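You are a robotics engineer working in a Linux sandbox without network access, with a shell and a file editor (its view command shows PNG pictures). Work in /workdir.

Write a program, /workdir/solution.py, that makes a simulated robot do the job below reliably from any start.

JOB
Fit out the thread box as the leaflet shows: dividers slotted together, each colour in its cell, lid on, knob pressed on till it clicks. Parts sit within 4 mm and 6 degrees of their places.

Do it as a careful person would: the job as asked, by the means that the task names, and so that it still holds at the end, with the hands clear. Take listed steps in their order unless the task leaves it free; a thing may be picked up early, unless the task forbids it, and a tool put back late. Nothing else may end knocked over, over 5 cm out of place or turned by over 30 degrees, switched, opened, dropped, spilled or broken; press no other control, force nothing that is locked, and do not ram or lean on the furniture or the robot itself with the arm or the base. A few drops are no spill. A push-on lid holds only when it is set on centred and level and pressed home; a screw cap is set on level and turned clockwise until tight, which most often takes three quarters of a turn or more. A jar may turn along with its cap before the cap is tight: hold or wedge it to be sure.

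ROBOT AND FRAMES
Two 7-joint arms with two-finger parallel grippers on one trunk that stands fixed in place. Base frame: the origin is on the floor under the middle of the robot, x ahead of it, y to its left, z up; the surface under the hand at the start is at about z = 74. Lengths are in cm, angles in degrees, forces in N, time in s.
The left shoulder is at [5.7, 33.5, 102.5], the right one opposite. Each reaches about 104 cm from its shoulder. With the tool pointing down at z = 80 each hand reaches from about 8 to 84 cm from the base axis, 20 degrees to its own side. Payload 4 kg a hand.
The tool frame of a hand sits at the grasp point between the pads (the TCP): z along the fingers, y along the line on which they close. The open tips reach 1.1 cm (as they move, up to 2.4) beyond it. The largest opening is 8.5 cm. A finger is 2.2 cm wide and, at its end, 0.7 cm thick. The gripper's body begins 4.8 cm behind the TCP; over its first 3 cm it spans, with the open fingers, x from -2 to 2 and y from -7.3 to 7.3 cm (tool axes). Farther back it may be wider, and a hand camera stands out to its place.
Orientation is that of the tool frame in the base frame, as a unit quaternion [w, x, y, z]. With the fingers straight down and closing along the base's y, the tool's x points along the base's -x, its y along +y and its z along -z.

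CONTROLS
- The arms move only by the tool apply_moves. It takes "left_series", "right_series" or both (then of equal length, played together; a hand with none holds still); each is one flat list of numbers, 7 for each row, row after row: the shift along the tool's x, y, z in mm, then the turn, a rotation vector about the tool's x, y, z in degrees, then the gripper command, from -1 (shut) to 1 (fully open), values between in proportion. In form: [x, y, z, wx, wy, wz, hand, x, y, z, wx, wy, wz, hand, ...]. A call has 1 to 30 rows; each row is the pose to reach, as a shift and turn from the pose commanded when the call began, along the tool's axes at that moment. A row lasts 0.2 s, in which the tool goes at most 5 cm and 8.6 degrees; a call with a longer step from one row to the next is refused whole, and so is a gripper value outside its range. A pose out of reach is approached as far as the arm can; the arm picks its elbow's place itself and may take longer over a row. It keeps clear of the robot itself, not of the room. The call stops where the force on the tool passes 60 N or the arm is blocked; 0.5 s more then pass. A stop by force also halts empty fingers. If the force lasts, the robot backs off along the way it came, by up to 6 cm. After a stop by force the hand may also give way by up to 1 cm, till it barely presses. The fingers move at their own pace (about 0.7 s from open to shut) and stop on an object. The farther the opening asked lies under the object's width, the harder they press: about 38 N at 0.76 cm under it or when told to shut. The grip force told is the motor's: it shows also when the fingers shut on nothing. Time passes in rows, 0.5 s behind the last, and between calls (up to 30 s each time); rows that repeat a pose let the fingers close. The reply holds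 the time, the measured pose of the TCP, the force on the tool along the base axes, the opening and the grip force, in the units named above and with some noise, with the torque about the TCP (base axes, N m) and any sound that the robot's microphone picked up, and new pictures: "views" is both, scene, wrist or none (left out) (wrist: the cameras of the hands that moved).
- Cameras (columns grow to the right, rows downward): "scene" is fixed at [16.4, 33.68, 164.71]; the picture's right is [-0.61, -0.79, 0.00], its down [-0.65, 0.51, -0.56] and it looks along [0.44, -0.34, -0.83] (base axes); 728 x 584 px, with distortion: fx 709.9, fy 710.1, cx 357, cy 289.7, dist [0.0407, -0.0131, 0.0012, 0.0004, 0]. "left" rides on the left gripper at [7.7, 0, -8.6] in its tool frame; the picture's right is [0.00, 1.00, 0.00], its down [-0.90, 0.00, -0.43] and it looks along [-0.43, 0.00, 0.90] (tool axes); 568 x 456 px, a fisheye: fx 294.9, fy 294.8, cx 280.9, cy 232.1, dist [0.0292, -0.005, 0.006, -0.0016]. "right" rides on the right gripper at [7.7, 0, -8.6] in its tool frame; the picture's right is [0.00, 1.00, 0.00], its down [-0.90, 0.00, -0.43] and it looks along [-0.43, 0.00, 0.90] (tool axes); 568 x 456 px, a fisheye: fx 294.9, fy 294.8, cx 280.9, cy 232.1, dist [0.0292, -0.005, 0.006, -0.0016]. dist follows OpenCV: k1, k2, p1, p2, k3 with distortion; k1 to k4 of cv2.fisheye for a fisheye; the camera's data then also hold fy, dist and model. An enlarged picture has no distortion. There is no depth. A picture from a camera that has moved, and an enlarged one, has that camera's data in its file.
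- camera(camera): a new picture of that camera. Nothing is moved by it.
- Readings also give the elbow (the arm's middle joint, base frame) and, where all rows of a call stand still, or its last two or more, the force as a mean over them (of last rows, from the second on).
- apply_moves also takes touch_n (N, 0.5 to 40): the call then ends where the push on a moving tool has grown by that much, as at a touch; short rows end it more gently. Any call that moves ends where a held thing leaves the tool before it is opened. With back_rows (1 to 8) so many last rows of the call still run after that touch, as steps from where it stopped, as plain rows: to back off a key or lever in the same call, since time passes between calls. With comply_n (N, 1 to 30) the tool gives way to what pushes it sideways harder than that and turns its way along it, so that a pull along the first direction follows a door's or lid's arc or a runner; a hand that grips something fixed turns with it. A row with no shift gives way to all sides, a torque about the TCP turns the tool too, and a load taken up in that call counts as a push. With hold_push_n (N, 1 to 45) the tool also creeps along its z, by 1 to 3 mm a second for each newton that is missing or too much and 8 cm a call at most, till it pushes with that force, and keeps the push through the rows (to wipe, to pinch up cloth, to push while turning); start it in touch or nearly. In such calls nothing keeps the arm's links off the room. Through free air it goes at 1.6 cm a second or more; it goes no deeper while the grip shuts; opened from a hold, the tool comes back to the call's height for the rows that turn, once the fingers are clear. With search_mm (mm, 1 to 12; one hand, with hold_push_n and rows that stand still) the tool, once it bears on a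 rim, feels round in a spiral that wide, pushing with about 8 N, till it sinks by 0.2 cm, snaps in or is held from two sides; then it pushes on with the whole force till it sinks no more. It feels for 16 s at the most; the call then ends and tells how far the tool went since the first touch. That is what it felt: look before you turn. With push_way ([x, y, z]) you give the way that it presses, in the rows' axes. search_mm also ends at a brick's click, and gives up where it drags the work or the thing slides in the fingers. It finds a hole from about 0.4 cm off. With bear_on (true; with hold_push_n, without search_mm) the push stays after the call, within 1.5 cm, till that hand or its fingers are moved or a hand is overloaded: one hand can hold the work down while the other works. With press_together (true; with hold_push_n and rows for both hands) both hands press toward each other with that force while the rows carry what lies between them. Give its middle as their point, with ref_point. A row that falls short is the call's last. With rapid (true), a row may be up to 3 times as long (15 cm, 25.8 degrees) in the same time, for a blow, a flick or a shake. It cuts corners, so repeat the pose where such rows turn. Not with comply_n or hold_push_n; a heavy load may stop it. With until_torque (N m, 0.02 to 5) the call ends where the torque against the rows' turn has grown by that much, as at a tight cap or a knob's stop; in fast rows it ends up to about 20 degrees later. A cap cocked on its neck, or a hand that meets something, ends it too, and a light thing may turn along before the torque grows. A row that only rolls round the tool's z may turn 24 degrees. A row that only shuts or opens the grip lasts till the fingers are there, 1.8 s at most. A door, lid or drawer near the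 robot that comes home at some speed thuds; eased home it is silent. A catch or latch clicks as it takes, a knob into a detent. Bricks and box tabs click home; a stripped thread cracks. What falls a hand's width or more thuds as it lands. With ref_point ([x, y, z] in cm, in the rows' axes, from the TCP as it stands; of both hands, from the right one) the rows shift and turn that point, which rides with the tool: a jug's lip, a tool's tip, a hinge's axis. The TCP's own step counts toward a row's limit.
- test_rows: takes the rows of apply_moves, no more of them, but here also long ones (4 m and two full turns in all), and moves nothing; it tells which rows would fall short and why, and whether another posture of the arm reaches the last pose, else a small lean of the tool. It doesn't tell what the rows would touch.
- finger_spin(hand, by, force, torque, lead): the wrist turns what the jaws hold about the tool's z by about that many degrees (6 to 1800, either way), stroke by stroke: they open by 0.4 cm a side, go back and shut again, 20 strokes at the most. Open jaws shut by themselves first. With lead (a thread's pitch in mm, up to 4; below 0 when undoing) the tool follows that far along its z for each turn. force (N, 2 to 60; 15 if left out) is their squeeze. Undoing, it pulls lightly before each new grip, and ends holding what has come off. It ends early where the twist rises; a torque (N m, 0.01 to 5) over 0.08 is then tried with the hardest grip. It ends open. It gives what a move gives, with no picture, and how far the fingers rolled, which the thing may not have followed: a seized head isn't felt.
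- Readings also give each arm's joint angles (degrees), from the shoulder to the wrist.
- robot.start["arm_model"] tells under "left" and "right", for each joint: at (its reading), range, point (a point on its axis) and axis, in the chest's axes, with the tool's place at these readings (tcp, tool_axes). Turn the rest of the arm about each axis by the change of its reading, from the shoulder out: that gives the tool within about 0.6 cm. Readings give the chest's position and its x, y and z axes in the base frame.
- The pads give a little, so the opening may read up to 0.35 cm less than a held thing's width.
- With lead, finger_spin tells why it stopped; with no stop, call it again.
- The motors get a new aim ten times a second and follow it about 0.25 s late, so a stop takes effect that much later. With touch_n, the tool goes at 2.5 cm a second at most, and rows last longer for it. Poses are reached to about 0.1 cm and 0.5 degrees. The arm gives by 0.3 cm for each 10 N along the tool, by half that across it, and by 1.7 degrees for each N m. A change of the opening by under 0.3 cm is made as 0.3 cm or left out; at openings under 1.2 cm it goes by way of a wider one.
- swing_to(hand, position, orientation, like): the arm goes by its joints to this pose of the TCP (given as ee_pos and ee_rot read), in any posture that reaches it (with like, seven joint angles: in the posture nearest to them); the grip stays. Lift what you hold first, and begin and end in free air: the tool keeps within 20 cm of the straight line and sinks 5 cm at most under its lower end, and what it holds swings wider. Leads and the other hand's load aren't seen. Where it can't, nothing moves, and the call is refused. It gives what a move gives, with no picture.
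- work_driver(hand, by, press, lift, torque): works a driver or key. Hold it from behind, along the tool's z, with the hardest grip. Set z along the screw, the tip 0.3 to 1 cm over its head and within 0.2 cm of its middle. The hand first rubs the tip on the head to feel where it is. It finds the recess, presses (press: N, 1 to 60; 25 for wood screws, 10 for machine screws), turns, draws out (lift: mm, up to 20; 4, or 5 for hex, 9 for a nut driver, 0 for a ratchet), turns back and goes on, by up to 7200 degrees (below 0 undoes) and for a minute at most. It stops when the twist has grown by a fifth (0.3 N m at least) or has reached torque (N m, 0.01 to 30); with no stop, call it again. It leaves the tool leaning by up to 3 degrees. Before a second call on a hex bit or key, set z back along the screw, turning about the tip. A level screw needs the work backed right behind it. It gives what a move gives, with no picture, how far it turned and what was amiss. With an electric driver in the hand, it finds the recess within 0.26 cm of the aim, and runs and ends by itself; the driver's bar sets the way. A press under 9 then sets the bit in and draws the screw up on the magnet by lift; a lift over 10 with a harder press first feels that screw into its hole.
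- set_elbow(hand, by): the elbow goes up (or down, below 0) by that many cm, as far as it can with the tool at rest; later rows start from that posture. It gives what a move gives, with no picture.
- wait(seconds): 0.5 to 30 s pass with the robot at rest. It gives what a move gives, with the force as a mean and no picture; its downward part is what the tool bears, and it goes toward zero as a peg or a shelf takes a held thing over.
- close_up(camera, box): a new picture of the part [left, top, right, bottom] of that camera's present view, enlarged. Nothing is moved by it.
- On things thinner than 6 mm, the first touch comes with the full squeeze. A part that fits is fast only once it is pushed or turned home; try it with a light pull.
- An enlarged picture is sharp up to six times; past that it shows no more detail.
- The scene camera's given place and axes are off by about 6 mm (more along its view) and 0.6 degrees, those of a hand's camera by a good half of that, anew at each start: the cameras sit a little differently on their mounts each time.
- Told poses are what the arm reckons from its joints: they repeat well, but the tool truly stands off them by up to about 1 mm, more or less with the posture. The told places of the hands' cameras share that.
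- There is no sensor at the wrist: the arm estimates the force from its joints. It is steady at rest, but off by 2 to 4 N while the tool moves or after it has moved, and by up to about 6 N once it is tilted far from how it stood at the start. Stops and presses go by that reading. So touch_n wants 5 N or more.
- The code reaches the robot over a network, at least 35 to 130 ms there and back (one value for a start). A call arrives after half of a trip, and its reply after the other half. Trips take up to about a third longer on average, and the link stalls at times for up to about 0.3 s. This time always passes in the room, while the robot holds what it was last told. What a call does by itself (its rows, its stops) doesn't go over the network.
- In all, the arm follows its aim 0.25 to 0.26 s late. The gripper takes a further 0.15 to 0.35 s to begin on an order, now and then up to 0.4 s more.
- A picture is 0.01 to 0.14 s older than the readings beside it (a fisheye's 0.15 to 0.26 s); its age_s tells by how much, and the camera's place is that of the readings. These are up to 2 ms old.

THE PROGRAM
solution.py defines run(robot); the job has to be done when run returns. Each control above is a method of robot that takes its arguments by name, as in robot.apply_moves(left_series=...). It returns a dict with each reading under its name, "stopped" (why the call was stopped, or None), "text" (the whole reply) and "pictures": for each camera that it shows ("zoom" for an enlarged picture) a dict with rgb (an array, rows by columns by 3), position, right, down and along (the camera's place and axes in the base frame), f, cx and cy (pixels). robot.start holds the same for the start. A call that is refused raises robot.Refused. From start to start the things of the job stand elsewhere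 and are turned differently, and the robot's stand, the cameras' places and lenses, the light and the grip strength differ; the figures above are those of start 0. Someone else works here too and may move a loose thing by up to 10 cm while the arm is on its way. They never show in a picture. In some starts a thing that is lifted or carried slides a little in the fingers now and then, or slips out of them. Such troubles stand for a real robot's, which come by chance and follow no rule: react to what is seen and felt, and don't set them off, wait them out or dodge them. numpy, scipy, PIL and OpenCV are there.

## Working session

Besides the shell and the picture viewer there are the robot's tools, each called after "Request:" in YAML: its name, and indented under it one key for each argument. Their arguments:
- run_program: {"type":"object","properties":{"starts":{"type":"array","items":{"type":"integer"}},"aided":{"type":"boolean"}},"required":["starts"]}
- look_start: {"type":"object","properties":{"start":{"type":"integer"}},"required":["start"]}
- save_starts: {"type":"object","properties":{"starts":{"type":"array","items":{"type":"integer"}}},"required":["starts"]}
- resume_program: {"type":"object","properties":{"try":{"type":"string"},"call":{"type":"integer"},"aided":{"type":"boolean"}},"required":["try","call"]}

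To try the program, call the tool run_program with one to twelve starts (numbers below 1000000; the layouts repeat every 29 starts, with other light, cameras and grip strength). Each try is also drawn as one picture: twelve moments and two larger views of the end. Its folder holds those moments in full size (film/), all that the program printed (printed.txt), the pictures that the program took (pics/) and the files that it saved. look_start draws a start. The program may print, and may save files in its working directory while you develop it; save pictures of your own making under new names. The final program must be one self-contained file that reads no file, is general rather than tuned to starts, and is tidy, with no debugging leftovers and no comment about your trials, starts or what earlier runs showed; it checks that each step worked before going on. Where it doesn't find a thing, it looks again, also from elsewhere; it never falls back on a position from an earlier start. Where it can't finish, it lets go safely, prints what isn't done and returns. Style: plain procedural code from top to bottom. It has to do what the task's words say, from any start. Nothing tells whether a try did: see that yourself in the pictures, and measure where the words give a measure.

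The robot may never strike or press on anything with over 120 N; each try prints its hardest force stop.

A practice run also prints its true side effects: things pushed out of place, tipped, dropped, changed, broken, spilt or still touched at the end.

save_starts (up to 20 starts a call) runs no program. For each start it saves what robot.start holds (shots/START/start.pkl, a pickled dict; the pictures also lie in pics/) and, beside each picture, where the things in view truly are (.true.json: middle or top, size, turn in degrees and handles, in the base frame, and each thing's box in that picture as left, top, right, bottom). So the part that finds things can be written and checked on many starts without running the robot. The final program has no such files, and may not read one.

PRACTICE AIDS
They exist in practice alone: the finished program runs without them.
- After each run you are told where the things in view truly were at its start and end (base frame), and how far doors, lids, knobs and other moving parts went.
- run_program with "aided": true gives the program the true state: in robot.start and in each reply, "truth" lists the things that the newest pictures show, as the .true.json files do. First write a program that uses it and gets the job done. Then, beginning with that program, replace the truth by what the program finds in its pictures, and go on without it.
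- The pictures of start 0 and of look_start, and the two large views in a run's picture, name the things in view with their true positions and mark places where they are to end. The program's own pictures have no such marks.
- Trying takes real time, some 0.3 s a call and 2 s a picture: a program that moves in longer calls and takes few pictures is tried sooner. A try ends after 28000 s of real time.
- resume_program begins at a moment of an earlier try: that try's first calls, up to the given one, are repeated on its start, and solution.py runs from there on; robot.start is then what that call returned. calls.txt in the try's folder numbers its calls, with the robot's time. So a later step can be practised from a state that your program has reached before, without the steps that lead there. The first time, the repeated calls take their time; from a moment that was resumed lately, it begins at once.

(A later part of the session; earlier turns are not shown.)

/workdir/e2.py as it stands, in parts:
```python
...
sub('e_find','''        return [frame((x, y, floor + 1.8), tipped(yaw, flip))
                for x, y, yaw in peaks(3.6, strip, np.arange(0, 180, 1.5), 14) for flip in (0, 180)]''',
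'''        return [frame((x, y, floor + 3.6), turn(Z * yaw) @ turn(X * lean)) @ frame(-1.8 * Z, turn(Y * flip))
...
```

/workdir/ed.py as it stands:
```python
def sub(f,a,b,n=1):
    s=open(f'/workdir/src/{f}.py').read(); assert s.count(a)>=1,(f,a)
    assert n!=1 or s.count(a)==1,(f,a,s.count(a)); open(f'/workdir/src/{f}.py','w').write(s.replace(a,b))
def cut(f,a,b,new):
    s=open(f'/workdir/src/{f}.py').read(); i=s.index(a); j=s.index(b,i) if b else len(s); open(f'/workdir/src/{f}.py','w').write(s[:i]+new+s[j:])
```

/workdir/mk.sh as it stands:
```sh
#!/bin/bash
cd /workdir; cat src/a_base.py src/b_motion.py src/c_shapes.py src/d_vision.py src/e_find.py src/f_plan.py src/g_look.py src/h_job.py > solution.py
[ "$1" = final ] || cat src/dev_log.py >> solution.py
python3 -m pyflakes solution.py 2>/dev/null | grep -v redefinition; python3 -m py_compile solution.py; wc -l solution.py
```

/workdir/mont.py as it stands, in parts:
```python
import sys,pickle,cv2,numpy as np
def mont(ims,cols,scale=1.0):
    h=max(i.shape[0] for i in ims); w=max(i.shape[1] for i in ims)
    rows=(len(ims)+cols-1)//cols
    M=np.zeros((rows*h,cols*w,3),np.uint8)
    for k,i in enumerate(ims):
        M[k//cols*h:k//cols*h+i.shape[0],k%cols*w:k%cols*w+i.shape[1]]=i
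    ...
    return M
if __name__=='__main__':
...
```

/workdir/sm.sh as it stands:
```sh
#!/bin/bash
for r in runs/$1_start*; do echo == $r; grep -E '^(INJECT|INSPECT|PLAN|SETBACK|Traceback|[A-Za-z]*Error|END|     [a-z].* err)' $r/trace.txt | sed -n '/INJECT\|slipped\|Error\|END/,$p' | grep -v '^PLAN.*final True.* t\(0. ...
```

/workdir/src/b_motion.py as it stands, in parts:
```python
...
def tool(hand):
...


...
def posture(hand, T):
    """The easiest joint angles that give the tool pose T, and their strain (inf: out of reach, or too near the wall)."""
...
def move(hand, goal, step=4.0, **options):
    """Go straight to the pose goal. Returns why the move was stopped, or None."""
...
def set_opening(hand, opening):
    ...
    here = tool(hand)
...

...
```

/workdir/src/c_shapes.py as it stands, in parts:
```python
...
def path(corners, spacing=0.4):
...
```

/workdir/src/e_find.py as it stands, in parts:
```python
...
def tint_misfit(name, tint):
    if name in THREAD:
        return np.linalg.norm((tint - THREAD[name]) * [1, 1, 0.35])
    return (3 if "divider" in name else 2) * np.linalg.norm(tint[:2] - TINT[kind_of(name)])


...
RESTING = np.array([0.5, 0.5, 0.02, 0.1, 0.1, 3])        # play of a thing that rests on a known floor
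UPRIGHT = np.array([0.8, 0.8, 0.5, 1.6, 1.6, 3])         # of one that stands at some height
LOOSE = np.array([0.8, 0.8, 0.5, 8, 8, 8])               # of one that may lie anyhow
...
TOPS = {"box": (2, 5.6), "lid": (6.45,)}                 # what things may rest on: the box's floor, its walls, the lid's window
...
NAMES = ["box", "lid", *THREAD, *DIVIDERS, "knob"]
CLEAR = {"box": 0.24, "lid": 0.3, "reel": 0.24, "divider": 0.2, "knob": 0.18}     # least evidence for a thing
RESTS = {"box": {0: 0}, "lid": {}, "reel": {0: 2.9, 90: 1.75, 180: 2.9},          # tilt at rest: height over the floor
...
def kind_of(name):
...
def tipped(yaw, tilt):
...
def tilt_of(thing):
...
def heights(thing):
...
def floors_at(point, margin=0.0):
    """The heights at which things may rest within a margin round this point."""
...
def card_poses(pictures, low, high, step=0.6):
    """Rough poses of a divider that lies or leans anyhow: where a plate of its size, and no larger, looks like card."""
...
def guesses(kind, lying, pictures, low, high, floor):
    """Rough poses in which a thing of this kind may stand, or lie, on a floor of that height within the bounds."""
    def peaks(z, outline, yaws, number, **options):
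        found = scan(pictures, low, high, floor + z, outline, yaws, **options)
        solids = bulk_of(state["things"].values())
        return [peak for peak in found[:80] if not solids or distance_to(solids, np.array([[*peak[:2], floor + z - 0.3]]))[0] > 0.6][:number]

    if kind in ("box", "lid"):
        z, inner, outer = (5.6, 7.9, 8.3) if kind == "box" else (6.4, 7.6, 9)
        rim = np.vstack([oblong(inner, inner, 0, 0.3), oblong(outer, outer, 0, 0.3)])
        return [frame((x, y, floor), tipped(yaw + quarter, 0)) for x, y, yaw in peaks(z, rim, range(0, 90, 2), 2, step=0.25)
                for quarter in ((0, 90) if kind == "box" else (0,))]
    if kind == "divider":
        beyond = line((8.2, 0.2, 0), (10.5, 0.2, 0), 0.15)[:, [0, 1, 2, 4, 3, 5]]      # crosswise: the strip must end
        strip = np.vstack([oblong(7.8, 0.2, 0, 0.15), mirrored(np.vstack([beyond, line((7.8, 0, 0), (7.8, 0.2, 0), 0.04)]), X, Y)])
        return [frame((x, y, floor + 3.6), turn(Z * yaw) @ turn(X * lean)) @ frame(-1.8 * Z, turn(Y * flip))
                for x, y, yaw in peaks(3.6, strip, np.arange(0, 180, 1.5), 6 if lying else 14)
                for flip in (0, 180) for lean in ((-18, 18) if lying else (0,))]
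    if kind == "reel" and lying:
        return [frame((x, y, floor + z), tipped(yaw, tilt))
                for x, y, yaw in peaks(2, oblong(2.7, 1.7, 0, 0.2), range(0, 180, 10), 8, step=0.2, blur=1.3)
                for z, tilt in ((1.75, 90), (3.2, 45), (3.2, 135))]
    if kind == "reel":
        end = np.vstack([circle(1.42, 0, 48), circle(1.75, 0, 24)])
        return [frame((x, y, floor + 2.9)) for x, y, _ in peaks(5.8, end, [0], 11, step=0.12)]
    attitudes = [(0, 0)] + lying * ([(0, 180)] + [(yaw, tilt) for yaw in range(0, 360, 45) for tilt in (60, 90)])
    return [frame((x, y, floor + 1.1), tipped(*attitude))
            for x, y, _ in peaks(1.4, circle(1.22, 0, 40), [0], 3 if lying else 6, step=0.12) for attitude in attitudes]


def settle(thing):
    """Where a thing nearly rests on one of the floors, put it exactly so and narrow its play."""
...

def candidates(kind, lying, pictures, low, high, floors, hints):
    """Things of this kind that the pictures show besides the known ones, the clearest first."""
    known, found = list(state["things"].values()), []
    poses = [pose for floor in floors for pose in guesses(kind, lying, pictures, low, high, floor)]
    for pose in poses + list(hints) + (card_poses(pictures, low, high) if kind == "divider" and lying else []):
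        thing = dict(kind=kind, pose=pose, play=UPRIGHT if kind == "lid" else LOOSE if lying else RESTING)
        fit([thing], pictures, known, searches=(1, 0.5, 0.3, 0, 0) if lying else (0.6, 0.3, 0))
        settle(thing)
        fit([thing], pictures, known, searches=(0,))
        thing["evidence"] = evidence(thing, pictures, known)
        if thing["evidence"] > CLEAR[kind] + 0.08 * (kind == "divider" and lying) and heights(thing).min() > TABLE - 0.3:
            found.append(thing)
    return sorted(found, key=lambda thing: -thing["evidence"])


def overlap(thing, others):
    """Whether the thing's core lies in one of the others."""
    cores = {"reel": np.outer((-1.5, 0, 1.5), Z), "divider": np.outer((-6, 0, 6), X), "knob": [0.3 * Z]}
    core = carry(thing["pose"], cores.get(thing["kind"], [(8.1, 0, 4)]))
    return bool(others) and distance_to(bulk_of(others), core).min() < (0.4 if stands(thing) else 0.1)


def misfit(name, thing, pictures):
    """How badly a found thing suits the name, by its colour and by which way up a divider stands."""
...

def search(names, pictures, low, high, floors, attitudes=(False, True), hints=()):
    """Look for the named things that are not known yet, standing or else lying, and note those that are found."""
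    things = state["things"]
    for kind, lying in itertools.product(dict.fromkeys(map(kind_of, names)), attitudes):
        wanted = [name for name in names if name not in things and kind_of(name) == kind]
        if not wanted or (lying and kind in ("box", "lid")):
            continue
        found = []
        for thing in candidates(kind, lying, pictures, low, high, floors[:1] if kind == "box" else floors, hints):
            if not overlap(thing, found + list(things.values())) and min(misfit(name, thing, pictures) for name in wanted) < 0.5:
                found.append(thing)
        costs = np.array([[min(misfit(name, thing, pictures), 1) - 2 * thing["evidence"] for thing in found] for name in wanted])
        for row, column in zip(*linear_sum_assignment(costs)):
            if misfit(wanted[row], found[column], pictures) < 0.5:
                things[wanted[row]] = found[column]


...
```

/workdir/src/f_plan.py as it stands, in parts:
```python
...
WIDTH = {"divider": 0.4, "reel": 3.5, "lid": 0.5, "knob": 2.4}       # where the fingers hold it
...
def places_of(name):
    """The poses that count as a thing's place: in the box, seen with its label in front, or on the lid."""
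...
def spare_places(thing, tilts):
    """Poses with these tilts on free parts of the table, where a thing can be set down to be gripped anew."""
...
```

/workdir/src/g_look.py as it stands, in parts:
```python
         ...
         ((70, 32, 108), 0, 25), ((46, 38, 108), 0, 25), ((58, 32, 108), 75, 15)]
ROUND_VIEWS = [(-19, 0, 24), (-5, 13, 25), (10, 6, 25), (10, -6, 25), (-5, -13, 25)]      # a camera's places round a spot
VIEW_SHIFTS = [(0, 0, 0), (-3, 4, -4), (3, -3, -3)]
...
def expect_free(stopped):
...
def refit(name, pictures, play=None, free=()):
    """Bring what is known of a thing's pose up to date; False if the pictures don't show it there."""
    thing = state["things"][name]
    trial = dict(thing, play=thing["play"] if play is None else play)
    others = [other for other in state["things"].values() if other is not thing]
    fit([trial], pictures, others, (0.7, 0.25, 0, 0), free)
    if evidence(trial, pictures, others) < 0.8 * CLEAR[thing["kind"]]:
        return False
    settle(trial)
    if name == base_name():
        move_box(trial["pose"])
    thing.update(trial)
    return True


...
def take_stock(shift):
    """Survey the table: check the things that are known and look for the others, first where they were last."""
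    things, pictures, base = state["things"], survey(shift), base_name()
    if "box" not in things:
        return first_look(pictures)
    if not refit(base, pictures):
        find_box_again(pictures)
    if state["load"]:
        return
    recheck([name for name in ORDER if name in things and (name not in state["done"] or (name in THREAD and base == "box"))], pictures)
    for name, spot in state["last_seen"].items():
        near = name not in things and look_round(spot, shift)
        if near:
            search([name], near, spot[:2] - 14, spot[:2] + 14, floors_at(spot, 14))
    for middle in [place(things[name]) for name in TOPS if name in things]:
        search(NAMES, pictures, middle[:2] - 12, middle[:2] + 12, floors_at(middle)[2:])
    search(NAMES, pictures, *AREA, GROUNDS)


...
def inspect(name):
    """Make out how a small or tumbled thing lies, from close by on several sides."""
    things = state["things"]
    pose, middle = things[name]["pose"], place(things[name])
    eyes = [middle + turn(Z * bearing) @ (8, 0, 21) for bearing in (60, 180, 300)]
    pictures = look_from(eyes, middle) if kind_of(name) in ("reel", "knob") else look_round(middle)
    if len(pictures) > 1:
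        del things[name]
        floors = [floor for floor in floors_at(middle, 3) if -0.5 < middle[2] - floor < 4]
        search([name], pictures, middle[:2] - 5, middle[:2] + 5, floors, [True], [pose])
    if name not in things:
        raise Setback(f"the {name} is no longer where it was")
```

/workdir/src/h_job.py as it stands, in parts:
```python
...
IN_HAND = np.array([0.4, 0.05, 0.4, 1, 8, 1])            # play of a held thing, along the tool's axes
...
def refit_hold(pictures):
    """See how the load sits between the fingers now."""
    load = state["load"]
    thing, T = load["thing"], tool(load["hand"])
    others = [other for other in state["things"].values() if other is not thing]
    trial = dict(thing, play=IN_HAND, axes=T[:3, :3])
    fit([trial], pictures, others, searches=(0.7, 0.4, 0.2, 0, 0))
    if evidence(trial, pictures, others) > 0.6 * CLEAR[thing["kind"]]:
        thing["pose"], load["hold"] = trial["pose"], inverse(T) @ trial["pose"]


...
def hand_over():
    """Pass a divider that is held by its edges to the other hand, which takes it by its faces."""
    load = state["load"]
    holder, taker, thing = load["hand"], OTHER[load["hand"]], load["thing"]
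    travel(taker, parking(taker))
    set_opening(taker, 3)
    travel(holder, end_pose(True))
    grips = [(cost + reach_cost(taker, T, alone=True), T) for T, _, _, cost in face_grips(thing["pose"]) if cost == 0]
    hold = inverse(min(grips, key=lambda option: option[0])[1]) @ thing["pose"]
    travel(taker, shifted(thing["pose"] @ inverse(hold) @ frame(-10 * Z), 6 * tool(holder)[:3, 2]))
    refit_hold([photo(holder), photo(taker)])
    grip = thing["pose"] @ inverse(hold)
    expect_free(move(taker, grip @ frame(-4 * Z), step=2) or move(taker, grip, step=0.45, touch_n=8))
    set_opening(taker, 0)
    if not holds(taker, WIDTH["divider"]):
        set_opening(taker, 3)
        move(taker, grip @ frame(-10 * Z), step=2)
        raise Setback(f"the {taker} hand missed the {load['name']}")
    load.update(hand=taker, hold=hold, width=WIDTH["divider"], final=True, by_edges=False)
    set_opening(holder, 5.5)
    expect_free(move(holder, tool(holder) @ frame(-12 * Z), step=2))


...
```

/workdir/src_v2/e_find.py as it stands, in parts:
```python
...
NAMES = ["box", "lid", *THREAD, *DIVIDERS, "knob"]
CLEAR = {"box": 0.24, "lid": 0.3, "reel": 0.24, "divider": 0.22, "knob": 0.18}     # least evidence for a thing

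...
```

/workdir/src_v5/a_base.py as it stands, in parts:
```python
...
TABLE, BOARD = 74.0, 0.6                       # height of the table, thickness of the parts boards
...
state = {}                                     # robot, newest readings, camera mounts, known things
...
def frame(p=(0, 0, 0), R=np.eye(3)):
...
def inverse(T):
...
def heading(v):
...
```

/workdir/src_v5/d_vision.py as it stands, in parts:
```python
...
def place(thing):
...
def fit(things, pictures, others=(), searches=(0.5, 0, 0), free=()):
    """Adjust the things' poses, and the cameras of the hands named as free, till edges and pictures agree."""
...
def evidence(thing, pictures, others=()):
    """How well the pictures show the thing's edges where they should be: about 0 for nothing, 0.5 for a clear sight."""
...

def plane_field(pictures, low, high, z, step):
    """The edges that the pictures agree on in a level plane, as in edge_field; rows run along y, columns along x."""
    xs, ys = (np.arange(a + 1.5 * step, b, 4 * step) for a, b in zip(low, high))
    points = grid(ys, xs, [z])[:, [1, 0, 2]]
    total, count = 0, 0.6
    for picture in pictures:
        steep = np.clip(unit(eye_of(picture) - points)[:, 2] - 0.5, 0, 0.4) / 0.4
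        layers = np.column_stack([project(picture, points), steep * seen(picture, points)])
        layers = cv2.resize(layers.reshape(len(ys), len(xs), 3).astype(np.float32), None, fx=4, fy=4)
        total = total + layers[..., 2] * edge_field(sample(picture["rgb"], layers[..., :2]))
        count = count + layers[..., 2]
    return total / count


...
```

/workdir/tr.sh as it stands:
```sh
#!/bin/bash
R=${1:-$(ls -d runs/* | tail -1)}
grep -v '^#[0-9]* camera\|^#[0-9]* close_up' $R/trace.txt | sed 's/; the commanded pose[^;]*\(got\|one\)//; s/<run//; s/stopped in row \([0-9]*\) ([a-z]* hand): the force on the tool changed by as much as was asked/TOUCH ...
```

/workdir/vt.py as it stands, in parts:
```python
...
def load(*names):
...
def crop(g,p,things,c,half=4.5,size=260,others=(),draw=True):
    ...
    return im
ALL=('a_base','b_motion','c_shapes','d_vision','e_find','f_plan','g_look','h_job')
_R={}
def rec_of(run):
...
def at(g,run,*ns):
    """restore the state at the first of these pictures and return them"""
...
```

```bash
cd /workdir; ./sm.sh 022
```

```text
== runs/022_start150
INJECT first upper
 yellow [42.93 38.61 75.75] y-94.7 t90.0 | err[0.03 0.01 0.05] y85.0 t90 ev0.33
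 green [ 51.12 -47.06 75.75] y178.9 t90.0 | err[ 0.02 -0.06 0.05] y-1.0 t90 ev0.36
 first upper [72.69 22.84 76.09] y101.8 t90.5 | err[-0.01 0.04 0.19] y-78.0 t90 ev0.48
INSPECT 137 first upper [72.71 22.83 75.94] y101.7 t89.5 | err[0.01 0.03 0.04] y-78.0 t90 ev0.51
PLAN first upper left cost 1.2 final False [72.71 22.83 75.94] y101.7 t89.5 | err[0.01 0.03 0.04] y-78.0 t90
INJECT second upper
 yellow [42.92 38.6 75.75] y-94.0 t90.0 | err[ 0.02 -0. 0.05] y85.0 t90 ev0.33
PLAN none second upper
SETBACK no hand can get at the second upper
 yellow [42.93 38.62 75.75] y-94.4 t90.0 | err[0.03 0.02 0.05] y85.0 t90 ev0.33
 green [ 51.12 -47.05 75.75] y179.1 t90.0 | err[ 0.02 -0.05 0.05] y-1.0 t90 ev0.36
SETBACK the second upper is not to be seen
 yellow [42.99 38.58 75.75] y-94.7 t90.0 | err[ 0.09 -0.02 0.05] y85.0 t90 ev0.33
 green [ 51.07 -47.05 75.75] y178.5 t90.0 | err[-0.03 -0.05 0.05] y-1.0 t90 ev0.36
 second upper [69.22 11.55 76.44] y-32.8 t164.4 | err[0.12 0.15 0.24] y-33.0 t171 ev0.32
INSPECT 323 second upper [69.18 11.37 76.36] y-32.7 t170.1 | err[ 0.08 -0.03 0.16] y-33.0 t171 ev0.39
PLAN second upper left cost 1.1 final True [69.18 11.37 76.36] y-32.7 t170.1 | err[ 0.08 -0.03 0.16] y-33.0 t171
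END 955 s 224 cpu
== runs/022_start157
INJECT first lower
 first lower [68.71 6.25 79.13] y90.6 t22.5 | err[ 0.01 0.05 -0.07] y-90.0 t23 ev0.46
INSPECT 91 first lower [68.76 6.23 79.18] y90.5 t22.7 | err[ 0.06 0.03 -0.02] y-90.0 t23 ev0.45
PLAN first lower left cost 2.1 final True [68.76 6.23 79.18] y90.5 t22.7 | err[ 0.06 0.03 -0.02] y-90.0 t23
SETBACK the first upper slipped out of the fingers
 first upper [75.93 23.31 75.93] y88.5 t90.7 | err[0.03 0.01 0.03] y-92.0 t90 ev0.58
INSPECT 201 first upper [75.95 23.34 75.89] y88.5 t90.4 | err[ 0.05 0.04 -0.01] y-92.0 t90 ev0.57
PLAN first upper left cost 1.1 final False [75.95 23.34 75.89] y88.5 t90.4 | err[ 0.05 0.04 -0.01] y-92.0 t90
INJECT first upper
 first upper [75.99 23.37 75.94] y88.5 t89.5 | err[-0.01 0.07 0.04] y-92.0 t90 ev0.58
INSPECT 265 first upper [75.99 23.36 75.92] y88.5 t90.7 | err[-0.01 0.06 0.02] y-92.0 t90 ev0.58
PLAN first upper left cost 1.0 final False [75.99 23.36 75.92] y88.5 t90.7 | err[-0.01 0.06 0.02] y-92.0 t90
SETBACK the second upper slipped out of the fingers
END 910 s 128 cpu
== runs/022_start160
INJECT first lower
 first lower [67. 16.25 75.14] y131.6 t82.8 | err[0. 0.05 0.04] y-48.0 t83 ev0.55
INSPECT 90 first lower [67.02 16.24 75.16] y131.6 t83.4 | err[0.02 0.04 0.06] y-48.0 t83 ev0.55
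PLAN first lower left cost 8.2 final False [67.02 16.24 75.16] y131.6 t83.4 | err[0.02 0.04 0.06] y-48.0 t83
INJECT second lower
INJECT second upper
SETBACK the second upper does not go down into its place
 second upper [ 45.6 30.94 100.12] y179.9 t164.3 | err[-15.9 30.84 15.92] y-96.0 t179 OLD ev0.26
END 906 s 115 cpu
== runs/022_start162
INJECT first lower
 first lower [70.05 29.79 75.42] y71.5 t98.1 | err[ 0.05 -0.01 0.02] y-108.0 t99 ev0.51
INSPECT 89 first lower [70.01 29.82 75.42] y71.9 t99.0 | err[0.01 0.02 0.02] y-108.0 t99 ev0.55
PLAN first lower left cost 4.2 final False [70.01 29.82 75.42] y71.9 t99.0 | err[0.01 0.02 0.02] y-108.0 t99
SETBACK the right arm can't get where it should
SETBACK the right arm can't get where it should
SETBACK the right arm can't get where it should
SETBACK the right arm can't get where it should
SETBACK the right arm can't get where it should
SETBACK the right arm can't get where it should
SETBACK the right arm can't get where it should
SETBACK the right arm can't get where it should
END 697 s 77 cpu
```

```bash
cd /workdir; ./tr.sh runs/022_start162 | sed -n '/PLAN first lower divider left cost 4.2/,$p' | head -22 | sed 's/ d\[.*\]  */ /' | cut -c1-210; echo; ./tr.sh runs/022_start160 | sed -n '/INJECT second upper/,/does not go/p' | grep -v 'survey\|park\|look_from' | sed 's/ q\[.*\] e-*[0-9]* / /' | cut -c1-220 | tail -42
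```

```text
PLAN first lower divider left cost 4.2 final False from first lower divider [70.01 29.82 75.42] y71.9 t99.0 | err[0.01 0.02 0.02] y-108.0 t99
#102 t290 set_opening<take l n4  p[67.65, 26.12, 94.72] y-105p-15r-0 F[-0.4, -1.8, -2.1] g4.44/0 q[12, 47, -4, 56, 19, 78, 86] e27 
#103 t292 travel<close_in l n6  p[71.42, 34.45, 85.11] y-108p-13r-2 F[-1.0, -0.8, 0.8] g4.44/0 q[2, 53, -6, 60, 19, 63, 95] e33 
   refit [104] OK ev0.57 moved0.10 first lower divider [69.99 29.89 75.48] y71.6 t98.0 | err[-0.01  0.09  0.08] y-108.0 t99
#105 t296 lower<close_in l n14 {'touch_n': 8} p[71.18, 34.35, 80.2] y-109p-13r-1 F[0.1, -0.5, -2.2] g4.44/0 q[2, 57, -5, 62, 20, 58, 94] e32 
   refit [106] OK ev0.57 moved0.03 first lower divider [69.97 29.87 75.51] y71.6 t100.0 | err[-0.03  0.07  0.11] y-108.0 t99
#107 t296 lower<take l n1 {'touch_n': 8} p[70.99, 34.55, 79.93] y-108p-12r-3 F[0.4, -0.1, -1.7] g4.44/0 q[1, 56, -6, 66, 20, 54, 93] e33 
#108 t298 lower<take l n7 {'touch_n': 8} p[71.43, 34.4, 77.62] y-109p-12r-3 F[-1.1, -0.6, 0.3] g4.44/0 q[2, 58, -5, 65, 20, 52, 92] e33 
#109 t300 set_opening<take l n4  p[71.68, 34.33, 77.74] y-109p-13r-4 F[2.4, -1.4, 0.5] g3.63/9 q[2, 58, -5, 65, 20, 52, 92] e33 
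#110 t302 rise<take l n7  p[71.48, 34.47, 85.23] y-108p-12r-3 F[-1.0, -1.2, -1.2] g3.63/10 q[1, 53, -7, 62, 19, 62, 95] e33 
STEP at 110
#111 t308 travel<hand_over r n27  p[44.05, -31.01, 101.93] y0p0r0 F[1.6, 0.4, -1.1] g8.51/0 q[6, 12, 4, 98, -1, 70, -2] e-33 
#112 t310 set_opening<hand_over r n4  p[44.05, -31.01, 101.92] y0p0r0 F[1.5, 0.4, -1.0] g2.99/0 q[6, 12, 4, 98, -1, 70, -2] e-33 
#113 t316 travel<hand_over l n26  p[43.79, 6.0, 91.98] y-20p-6r52 F[0.9, 1.3, 1.0] g3.63/9 q[-3, 45, -16, 90, -38, 73, 35] e35 
#114 t319 travel<hand_over r n12  p[42.15, -9.39, 96.23] y-20p-0r-45 F[0.5, -1.5, 0.6] g2.99/0 q[-2, 14, -9, 130, -74, 39, 35] e-34 
   hold [115, 116] ev0.12>0.39 y-21.0 t46
#117 t321 hand_over<work r n6  p[45.96, -1.49, 95.57] y-21p1r-45 F[0.1, -1.8, 0.8] g2.99/0 q[9, 20, -13, 121, -78, 28, 28] e-31 
#118 t324 hand_over<work r n12 {'touch_n': 8} p[47.1, 1.01, 92.72] y-21p1r-45 F[0.5, -1.6, 0.4] g2.99/0 q[11, 26, -16, 120, -87, 24, 36] e-30 
#119 t326 set_opening<hand_over r n4  p[47.1, 1.01, 92.71] y-20p1r-45 F[0.0, -1.4, 0.2] g0.4/23 q[11, 26, -16, 120, -87, 24, 37] e-30 
#120 t328 set_opening<hand_over l n4  p[43.81, 6.02, 92.0] y-21p-6r52 F[1.2, 2.2, 0.5] g5.57/0 q[-3, 45, -16, 90, -38, 74, 35] e35 
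#121 t330 hand_over<work l n8  p[48.94, 14.08, 99.3] y-21p-6r52 F[2.3, 3.1, -0.4] g5.57/0 q[-9, 44, -14, 76, -34, 91, 31] e38 
STEP at 121

   refit [318] OK ev0.26 moved0.16 second upper divider [73.88 21.84 76.4 ] y-90.9 t180.0 | err[ 0.08 -1.66 -0.  ] y-91.0 t180
#319 t758 travel<close_in l n3  p[73.97, 21.91, 85.05] y89p-5r0 F[-2.1, -0.8, 3.5] g1.96/0 d[ 0.9 -0.1 -0.4][ 0.1 -0.   0.2]  
#320 t761 lower<take l n11 {'touch_n': 8} p[73.89, 21.92, 81.22] y89p-5r0 F[-1.7, -2.2, 2.8] g1.96/0 d[0.1 0.  0. ][ 0.1 -0.   0.2]  
#321 t763 lower<take l n7 {'touch_n': 8} p[73.85, 21.94, 78.99] y89p-5r-0 F[-0.4, -0.9, 3.1] g1.96/0 d[-0.3  0.2 -0.3][ 0.1  0.1 -0.2]  
#322 t764 set_opening<take l n4  p[73.86, 21.94, 79.0] y89p-5r0 F[-0.3, -0.7, 3.5] g0.4/36 d[0.1 0.  0.1][-0.2 -0.2  0. ]  
#323 t766 rise<take l n7  p[73.86, 22.02, 87.04] y89p-5r0 F[-0.1, -0.1, 0.2] g0.4/35 d[0.  0.8 0.2][ 0.2 -0.  -0. ]  
STEP at 323
#324 t769 travel<put l n9  p[61.52, 0.4, 87.13] y83p-5r-0 F[-0.4, -0.4, 0.3] g0.4/35 d[-0.  -0.7  1.1][-0.3  0.4  0.3]  
   refit [325, 326] OK ev0.46 moved0.06 box [64.2 -0.  76.8] y-7.2 t0.0 | err[-0.  -0.1  0. ] y-7.0 t0
   hold [325, 326] ev0.16>0.32 d[ 1.07 -0.04 -0.18][ 0.11  1.3  -0.65] before  err[-0.21 -1.58  0.01] y-97.0 t180 after second upper divider [61.58  1.39 84.59] y-96.2 t178.8 | err[-0.12 -0.51  0.09] y-97.0 t180
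#327 t771 lower<thread_in l n6 {'touch_n': 8} p[61.51, -0.34, 85.41] y82p-12r1 F[-1.6, -0.7, 0.1] g0.4/36 d[ 0.5 -0.8  0.7][-0.1 -0.4 -0.1]  
#328 t776 thread_in<set_down l n24 {'touch_n': 14} p[61.49, -0.15, 82.94] y82p-6r0 F[-2.9, 0.8, 4.7] g0.4/35 d[0.3 1.1 0.9][0.8 0.  0. ]  
#329 t778 lower<thread_in l n8 {'touch_n': 14} p[61.45, -0.3, 82.35] y82p-6r0 F[-2.5, -0.4, 2.0] g0.4/36 d[-0.1 -0.4 21. ][ 0.1  0.1 -0.1] TOUCH6 
#330 t780 rise<travel l n4  p[61.43, -0.15, 86.93] y82p-7r0 F[0.6, -0.2, 2.3] g0.4/36 d[-0.2  1.5 -0.4][-0.7  0.1 -0. ]  
#331 t780 travel<put l n2  p[61.39, -0.58, 86.9] y82p-6r0 F[-0.2, -0.2, 1.5] g0.4/35 d[-0.3  0.3 -0.5][ 0.1  0.1 -0.1]  
   refit [332, 333] OK ev0.45 moved0.05 box [64.23  0.04 76.8 ] y-7.1 t0.0 | err[ 0.03 -0.06  0.  ] y-7.0 t0
   hold [332, 333] ev0.05>0.44 d[ 0.45  0.   -0.58][0.19 9.36 0.78] before  err[-0.11 -0.63 -0.45] y-98.0 t170 after second upper divider [61.56  0.88 84.88] y-98.0 t170.5 | err[-0.04 -0.12  0.08] y-98.0 t170
#334 t782 lower<thread_in l n6 {'touch_n': 8} p[61.45, -1.05, 84.86] y83p-9r0 F[-1.4, -2.1, 2.3] g0.4/35 d[ 0.4 -0.1  0.5][ 0.2 -0.1 -0.2]  
#335 t788 thread_in<set_down l n24 {'touch_n': 14} p[61.39, -1.17, 82.56] y83p-16r0 F[-1.0, 0.7, 1.4] g0.4/35 d[-0.1 -0.9  0.2][-0.2 -0.1  0.1]  
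#336 t790 lower<thread_in l n8 {'touch_n': 14} p[61.43, -1.12, 81.7] y83p-16r0 F[-2.9, 0.6, 4.1] g0.4/35 d[ 0.3 -0.4 17.6][-0.5 -0.1  0. ] TOUCH7 
#337 t791 rise<travel l n5  p[61.44, -1.1, 86.74] y83p-16r0 F[-0.6, 1.3, 2.6] g0.4/35 d[0.1 0.2 0.4][0.3 0.2 0.1]  
#338 t792 travel<put l n2  p[61.42, -0.8, 86.53] y83p-16r0 F[-0.1, 0.8, 3.2] g0.4/35 d[-0.2 -0.7 -1.1][ 0.1 -0.2  0. ]  
   refit [339, 340] OK ev0.45 moved0.16 box [64.21 -0.12 76.8 ] y-6.6 t0.0 | err[0.01 0.08 0.  ] y-7.0 t0
   hold [339, 340] ev0.42>0.43 d[-0.01 -0.   -0.03][ 0.31 -0.06 -0.04] before  err[-0.07 -0.09  0.09] y-97.0 t179 after second upper divider [61.53  0.31 84.32] y-97.1 t179.8 | err[-0.07 -0.09  0.12] y-97.0 t179
#341 t794 lower<thread_in l n5 {'touch_n': 8} p[61.43, -1.23, 84.85] y84p-9r1 F[0.1, 0.8, 1.0] g0.4/35 d[ 0.4 -0.1  0.7][ 0.2 -0.   0. ]  
#342 t800 thread_in<set_down l n24 {'touch_n': 14} p[61.37, -1.33, 82.54] y84p-16r0 F[1.0, -1.2, 2.5] g0.4/35 d[-0.1 -0.6  0.3][-0.1  0.  -0. ]  
#343 t802 lower<thread_in l n8 {'touch_n': 14} p[61.4, -1.28, 81.73] y83p-16r1 F[-1.1, -0.9, 4.3] g0.4/35 d[ 0.2 -0.1 18.2][-0.5 -0.2 -0.2] TOUCH7 
#344 t803 rise<travel l n5  p[61.4, -1.28, 86.64] y83p-16r0 F[-1.3, -0.9, 1.8] g0.4/35 d[ 0.   0.  -0.4][0.4 0.3 0. ]  
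#345 t804 travel<put l n2  p[61.42, -0.97, 86.64] y84p-16r1 F[-1.4, -1.2, 1.0] g0.4/35 d[-0.  -0.5  0.3][-0.2  0.   0.3]  
   refit [346, 347] OK ev0.46 moved0.21 box [64.14 -0.32 76.8 ] y-6.4 t0.0 | err[ 0.04 -0.02  0.  ] y-6.0 t0
   hold [346, 347] ev0.46>0.47 d[-0.01 -0.    0.02][0.18 0.04 0.01] before  err[ 0.02 -0.07  0.13] y-96.0 t180 after second upper divider [61.51  0.12 84.41] y-96.3 t179.8 | err[ 0.01 -0.08  0.11] y-96.0 t180
#348 t806 lower<thread_in l n6 {'touch_n': 8} p[61.32, -1.44, 84.76] y84p-10r1 F[-1.0, 0.3, 1.9] g0.4/36 d[-0.  -0.2 -0.4][-0.  -0.2 -0. ]  
#349 t811 thread_in<set_down l n24 {'touch_n': 14} p[61.26, -1.5, 82.56] y84p-16r0 F[-1.2, 1.3, 2.3] g0.4/35 d[-0.6 -0.4  0.3][ 0.1  0.2 -0.3]  
#350 t813 lower<thread_in l n8 {'touch_n': 14} p[61.3, -1.42, 81.75] y84p-16r1 F[-1.9, -0.1, 3.1] g0.4/35 d[-0.2  0.4 18.2][-0.4  0.2 -0.1] TOUCH7 
#351 t815 rise<travel l n5  p[61.28, -1.46, 86.64] y84p-15r1 F[0.2, -0.5, 2.1] g0.4/35 d[-0.2 -0.4 -0.5][ 0.7 -0.1 -0.1]  
#352 t816 travel<put l n2  p[61.36, -1.14, 86.61] y84p-16r1 F[-2.1, -0.4, 2.4] g0.4/36 d[ 0.  -0.3 -0.2][-0.1 -0.3  0.4]  
   refit [353, 354] OK ev0.46 moved0.13 box [64.1  -0.44 76.8 ] y-6.1 t0.0 | err[ 0.   -0.04  0.  ] y-6.0 t0
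   hold [353, 354] ev0.45>0.46 d[-0.   -0.    0.02][ 0.01 -0.08  0.  ] before  err[-0.04 -0.15  0.18] y-96.0 t179 after second upper divider [61.46 -0.06 84.37] y-96.0 t179.7 | err[-0.04 -0.16  0.17] y-96.0 t179
#355 t818 lower<thread_in l n6 {'touch_n': 8} p[61.27, -1.51, 84.8] y84p-10r1 F[-1.9, -0.1, 2.2] g0.4/36 d[-0.2  0.4 -0.1][ 0.   0.2 -0.2]  
#356 t823 thread_in<set_down l n24 {'touch_n': 14} p[61.33, -1.66, 82.59] y84p-16r1 F[-1.2, -0.4, 3.0] g0.4/35 d[ 0.4 -0.7  0.5][-0.2  0.1  0. ]  
#357 t825 lower<thread_in l n8 {'touch_n': 14} p[61.28, -1.6, 81.73] y84p-16r1 F[-0.8, 1.6, 4.7] g0.4/36 d[-0.1 -0.1 17.9][-0.1  0.1 -0.1] TOUCH7 
SETBACK the second upper divider does not go down into its place
```

```bash
cd /workdir; export OMP_NUM_THREADS=1; ./tr.sh runs/022_start150 | grep -A400 'INJECT second upper' | grep -v 'survey\|^#.*park' | grep 'look_from\|STEP\|INJ\|SETB' | cut -c1-90 | head -24; cat > w13.py <<'E'
from vt import *
g=load(*ALL); globals().update(g); np.set_printoptions(precision=2,suppress=True,linewidth=200)
run='022_start150'; R=rec_of(run)
for n,s in R['steps'].items():
    s=pickle.loads(s); t=s['things'].get('second upper divider')
    if n>190 and t: print(n,place(t),heading(t['pose'][:3,0]),tilt_of(t),t['evidence'],t['tint'],s['last_seen'])
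print([r['n'] for r in R['rec'] if r['n']>180])
E
python3 w13.py
```

```text
INJECT second upper divider
SETBACK the second upper divider slipped out of the fingers
#230 t564 travel<look_from l n30  p[59.71, 7.35, 90.88] y-161p-15r-1 F[-0.5, 1.6, -0.4] g8
#231 t565 travel<look_from l n2  p[60.04, 6.69, 90.68] y-165p-15r0 F[1.3, 0.6, -1.2] g8.51
#233 t571 travel<look_from l n25  p[64.91, 16.65, 86.46] y-75p45r0 F[1.5, 1.3, -0.4] g8.51
#235 t576 travel<look_from l n21  p[74.4, 10.21, 87.73] y-0p15r-0 F[0.5, 2.5, -0.3] g8.51/
#237 t579 travel<look_from l n8  p[75.26, 0.88, 87.67] y-30p15r-0 F[1.0, 2.4, 0.3] g8.51/0
#239 t582 travel<look_from l n11  p[62.77, -1.44, 89.43] y-75p0r0 F[0.5, 1.7, 0.2] g8.51/0
STEP at 240
SETBACK no hand can get at the second upper divider
#272 t673 travel<look_from l n30  p[53.94, 9.47, 94.18] y-168p-13r-3 F[0.8, 2.4, -0.5] g8.
#273 t674 travel<look_from l n4  p[54.79, 7.98, 93.68] y180p-15r0 F[2.1, 2.3, -1.0] g8.51/
#275 t680 travel<look_from l n26  p[59.36, 20.35, 89.53] y-75p45r-0 F[1.6, 0.5, 0.9] g8.51
#277 t686 travel<look_from l n24  p[66.64, 11.93, 92.38] y15p-0r0 F[1.4, 1.7, -0.8] g8.51/
#279 t688 travel<look_from l n9  p[67.52, 5.78, 92.37] y-30p-0r-0 F[-0.3, 3.3, -1.3] g8.51
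#281 t692 travel<look_from l n14  p[61.11, 2.38, 92.42] y-105p0r-0 F[1.7, 2.1, 0.1] g8.51/
STEP at 282
SETBACK the second upper divider is not to be seen
#312 t794 travel<look_from l n30  p[51.28, 12.86, 94.02] y-164p-20r-13 F[2.0, 1.7, -0.5] g
#313 t796 travel<look_from l n8  p[52.71, 9.12, 92.38] y165p-30r-0 F[0.2, 0.5, -1.9] g8.51
#315 t803 travel<look_from l n30  p[57.47, 12.51, 92.97] y-28p27r5 F[2.0, 2.8, -2.3] g8.51
#316 t809 travel<look_from l n28  p[61.55, 15.39, 93.46] y120p-30r0 F[1.4, 0.6, 1.3] g8.51
#318 t813 travel<look_from l n16  p[66.31, 9.6, 90.64] y60p-15r-0 F[1.6, 1.1, 0.8] g8.51/0
#320 t817 travel<look_from l n17  p[63.69, 7.89, 88.4] y-15p-0r-0 F[1.1, 4.2, -0.7] g8.51/
197 [76.29 28.11 84.39] -90.3290870201671 176.26993855280048 0.3547079746155185 [-0.1   0.22  0.  ] {'first upper divider': array([69.74, 17.19, 84.64])}
240 [64.14  7.94 76.4 ] 178.47535792044357 179.99560516459837 0.20109738656880852 [-0.02  0.06  0.  ] {'first upper divider': array([69.74, 17.19, 84.64]), 'second upper divider': array([66.72,  7.23, 84.52])}
323 [69.22 11.55 76.44] -32.77119221271825 164.35888842526995 0.31959036706799754 [-0.06  0.12  0.  ] {'first upper divider': array([69.74, 17.19, 84.64]), 'second upper divider': array([64.14,  7.94, 76.4 ])}
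343 [69.08 11.49 84.88] -33.17586245510471 174.10520813468057 0.3862469235848155 [-0.09  0.13  0.  ] {'first upper divider': array([69.74, 17.19, 84.64]), 'second upper divider': array([64.14,  7.94, 76.4 ])}
356 [63.65  1.62 77.8 ] -1.790842798257209 179.99913485763693 0.3862469235848155 [-0.09  0.13  0.  ] {'first upper divider': array([69.74, 17.19, 84.64]), 'second upper divider': array([64.14,  7.94, 76.4 ])}
[183, 184, 190, 192, 204, 206, 208, 210, 212, 214, 217, 219, 221, 223, 225, 227, 232, 234, 236, 238, 240, 246, 248, 250, 252, 254, 256, 259, 261, 263, 265, 267, 269, 274, 276, 278, 280, 282, 286, 288, 290, 292, 294, 296, 299, 301, 303, 305, 307, 309, 314, 317, 319, 321, 323, 325, 327, 329, 331, 333, 336, 338, 345, 346, 355, 356]
```

```bash
cd /workdir; export OMP_NUM_THREADS=1; cat > /tmp/e.py <<'E'
import sys; sys.path.insert(0,'/workdir')
from ed import *
cut('e_find','def candidates','def overlap','''def starts_for(thing):
    """Poses to fit a thing from: its own, and for a divider also some along its length, where little holds the fit."""
    return [thing["pose"] @ frame(along * X) for along in ((0, -1.3, 1.3, -2.6, 2.6) if thing["kind"] == "divider" else (0,))]


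def candidates(kind, lying, pictures, low, high, floors, hints):
    """Things of this kind that the pictures show besides the known ones."""
    known = list(state["things"].values())
    poses = [pose for floor in floors for pose in guesses(kind, lying, pictures, low, high, floor)]
    for pose in poses + list(hints) + (card_poses(pictures, low, high) if kind == "divider" and lying else []):
        thing = dict(kind=kind, pose=pose, play=UPRIGHT if kind == "lid" else LOOSE if lying else RESTING)
        fit([thing], pictures, known, searches=(1, 0.5, 0.3, 0, 0) if lying else (0.6, 0.3, 0))
        settle(thing)
        fit([thing], pictures, known, searches=(0,))
        thing["evidence"] = evidence(thing, pictures, known)
        if thing["evidence"] > CLEAR[kind] + 0.06 * (kind == "divider" and lying) and heights(thing).min() > TABLE - 0.3:
            yield thing


''')
cut('e_find','def search','        costs =','''def search(names, pictures, low, high, floors, rounds=([False], [True]), hints=()):
    """Look for the named things that are not known yet and note those that are found; each round says whether they lie."""
    things = state["things"]
    for kind, attitudes in itertools.product(dict.fromkeys(map(kind_of, names)), rounds):
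        wanted, found = [name for name in names if name not in things and kind_of(name) == kind], []
        pool = [thing for lying in attitudes if wanted and not (lying and kind in TOPS)
                for thing in candidates(kind, lying, pictures, low, high, floors[:1] if kind == "box" else floors, hints)]
        for thing in sorted(pool, key=lambda thing: -thing["evidence"]):
            if not overlap(thing, found + list(things.values())) and min(misfit(name, thing, pictures) for name in wanted) < 0.5:
                found.append(thing)
        if not found:
            continue
''')
sub('e_find','(3 if "divider" in name else 2)','(3.5 if "divider" in name else 2)')
sub('e_find','"divider": 0.2, "knob": 0.18','"divider": 0.22, "knob": 0.18')
sub('g_look','floors_at(spot, 14))','floors_at(spot, 14), [[False, True]])')
sub('g_look','floors, [True], [pose])','floors, [[True]], [pose])')
sub('g_look','''    trial = dict(thing, play=thing["play"] if play is None else play)
    others = [other for other in state["things"].values() if other is not thing]
    fit([trial], pictures, others, (0.7, 0.25, 0, 0), free)
''','''    others = [other for other in state["things"].values() if other is not thing]
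    trial = best_fit(dict(thing, play=thing["play"] if play is None else play), pictures, others, (0.7, 0.25, 0, 0), free)
''')
cut('e_find','def starts_for','def candidates','')
sub('d_vision','def plane_field','''def best_fit(thing, pictures, others, searches, free=()):
    """A fitted copy of the thing; a divider is also tried shifted along its length, where little else would draw it."""
    trials = [dict(thing, pose=thing["pose"] @ frame(along * X)) for along in (0, -1.3, 1.3, -2.6, 2.6)]
    trials = trials if thing["kind"] == "divider" else trials[:1]
    for trial in trials:
        fit([trial], pictures, others, searches, free)
    return max(trials, key=lambda trial: evidence(trial, pictures, others) + 0.02 * (trial is trials[0]))


def plane_field''')
sub('h_job','''    trial = dict(thing, play=IN_HAND, axes=T[:3, :3])
    fit([trial], pictures, others, searches=(0.7, 0.4, 0.2, 0, 0))
''','''    trial = best_fit(dict(thing, play=IN_HAND, axes=T[:3, :3]), pictures, others, (0.7, 0.4, 0.2, 0, 0))
''')
sub('h_job','''    load.update(hand=taker, hold=hold, width=WIDTH["divider"], final=True, by_edges=False)
    set_opening(holder, 5.5)
    expect_free(move(holder, tool(holder) @ frame(-12 * Z), step=2))
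''','''    load.update(hand=taker, hold=hold, width=WIDTH["divider"], by_edges=False, goals=spare_places(thing, [180 * (tilt_of(thing) > 90)]))
    load.update(origin=load["goals"][0], final=any(posture(taker, goal @ inverse(hold))[1] < 5 for goal in places_of(load["name"])))
    set_opening(holder, 5.5)
    expect_free(move(holder, tool(holder) @ frame(-12 * Z), step=2))
''')
E
python3 /tmp/e.py; cat > w13.py <<'E'
from vt import *
g=load(*ALL); globals().update(g); np.set_printoptions(precision=2,suppress=True,linewidth=200)
run='022_start150'; R=rec_of(run); name='second upper divider'
for ns,spot in (([232,234,236,238,240],(66.7,7.2)),([274,276,278,280,282],(64.1,7.9)),([314,317,319,321,323],(64.1,7.9))):
    P=at(g,run,*ns); spot=np.array([*spot,80]); t0=time.time()
    C=[c for l in (False,True) for c in candidates('divider',l,P,spot[:2]-14,spot[:2]+14,floors_at(spot,14),())]; print(time.time()-t0)
    for c in sorted(C,key=lambda c:-c['evidence'])[:4]: print(place(c),round(heading(c['pose'][:3,0])),round(tilt_of(c)),'ev',round(c['evidence'],2),'mis',round(misfit(name,c,P),2),overlap(c,list(state['things'].values())))
    t=dict(kind='divider',pose=frame((69.1,11.4,76.3),tipped(-33,170)),play=LOOSE); K=list(state['things'].values()); fit([t],P,K); print('true',place(t),tilt_of(t),t['pose'][2,:3],evidence(t,P,K),misfit(name,t,P))
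cv2.imwrite('view/a.png',np.hstack([crop(g,p,[t],place(t),half=11,size=310) for p in P]))
E
python3 w13.py
```

```text
20.65233278274536
[56.21  0.14 75.83] -92 163 ev 0.4 mis 44.31 True
[73.07 -0.63 75.8 ] -92 180 ev 0.37 mis 44.31 True
[56.21  0.14 75.83] 88 17 ev 0.35 mis 45.31 True
[63.79  8.02 75.8 ] 178 180 ev 0.32 mis 44.31 True
true [69.05 11.39 76.44] 174.4104842207191 [-0.1   0.01 -1.  ] 0.1777868755482164 0.733922023944537
21.290655374526978
[72.91  0.45 75.47] -92 152 ev 0.36 mis 44.31 True
[69.14 11.34 76.38] -33 170 ev 0.35 mis 44.31 False
[69.18 11.35 76.34] -33 170 ev 0.35 mis 44.31 False
[69.15 11.34 76.37] -33 170 ev 0.34 mis 44.31 False
true [69.12 11.4  76.19] 175.6437016031423 [-0.07  0.03 -1.  ] 0.23944610211959327 0.7133187495242683
21.34968376159668
[74.01 -0.21 76.17] -88 167 ev 0.37 mis 44.31 False
[69.19 11.47 76.42] -33 167 ev 0.33 mis 0.36 False
[72.76  0.44 76.63] -92 160 ev 0.32 mis 1.17 False
[69.14 11.36 76.51] -32 168 ev 0.31 mis 0.35 False
true [69.21 11.44 76.28] 175.17061139397887 [-0.07  0.05 -1.  ] 0.23919023753388186 0.678558181246912
```

View /workdir/view/a.png

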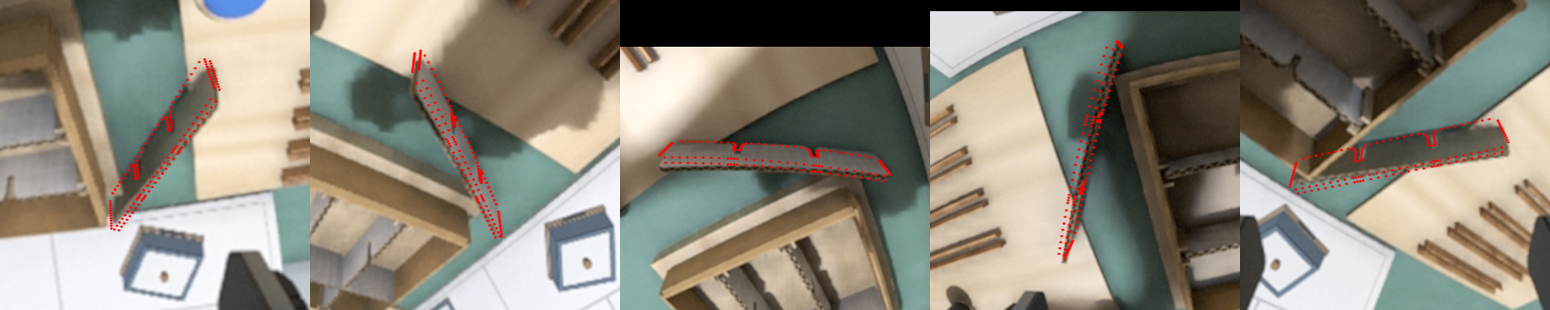

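```bash
cd /workdir; cat > /tmp/e.py <<'E'
import sys; sys.path.insert(0,'/workdir')
from ed import *
sub('e_find','np.arange(0, 180, 1.5), 6 if lying else 14)','np.arange(0, 180, 1.5), 14)')
sub('g_look','[(-19, 0, 24), (-5, 13, 25), (10, 6, 25), (10, -6, 25), (-5, -13, 25)]','[(-19, 0, 25), (-5, 18, 25), (13, 10, 25), (13, -10, 25), (-5, -18, 25)]')
E
python3 /tmp/e.py; ./mk.sh; echo "dict(drop=ORDER,rows=(6,18),setbacks=14,p=.35,seed=1)" > inject.txt; sed -i 's/| cut -c1-150 |/| grep -v "^ [a-z]* .* t90.0 .*t90 ev0.[23]" | cut -c1-150 |/' sm.sh
```

```text
1827 solution.py
```

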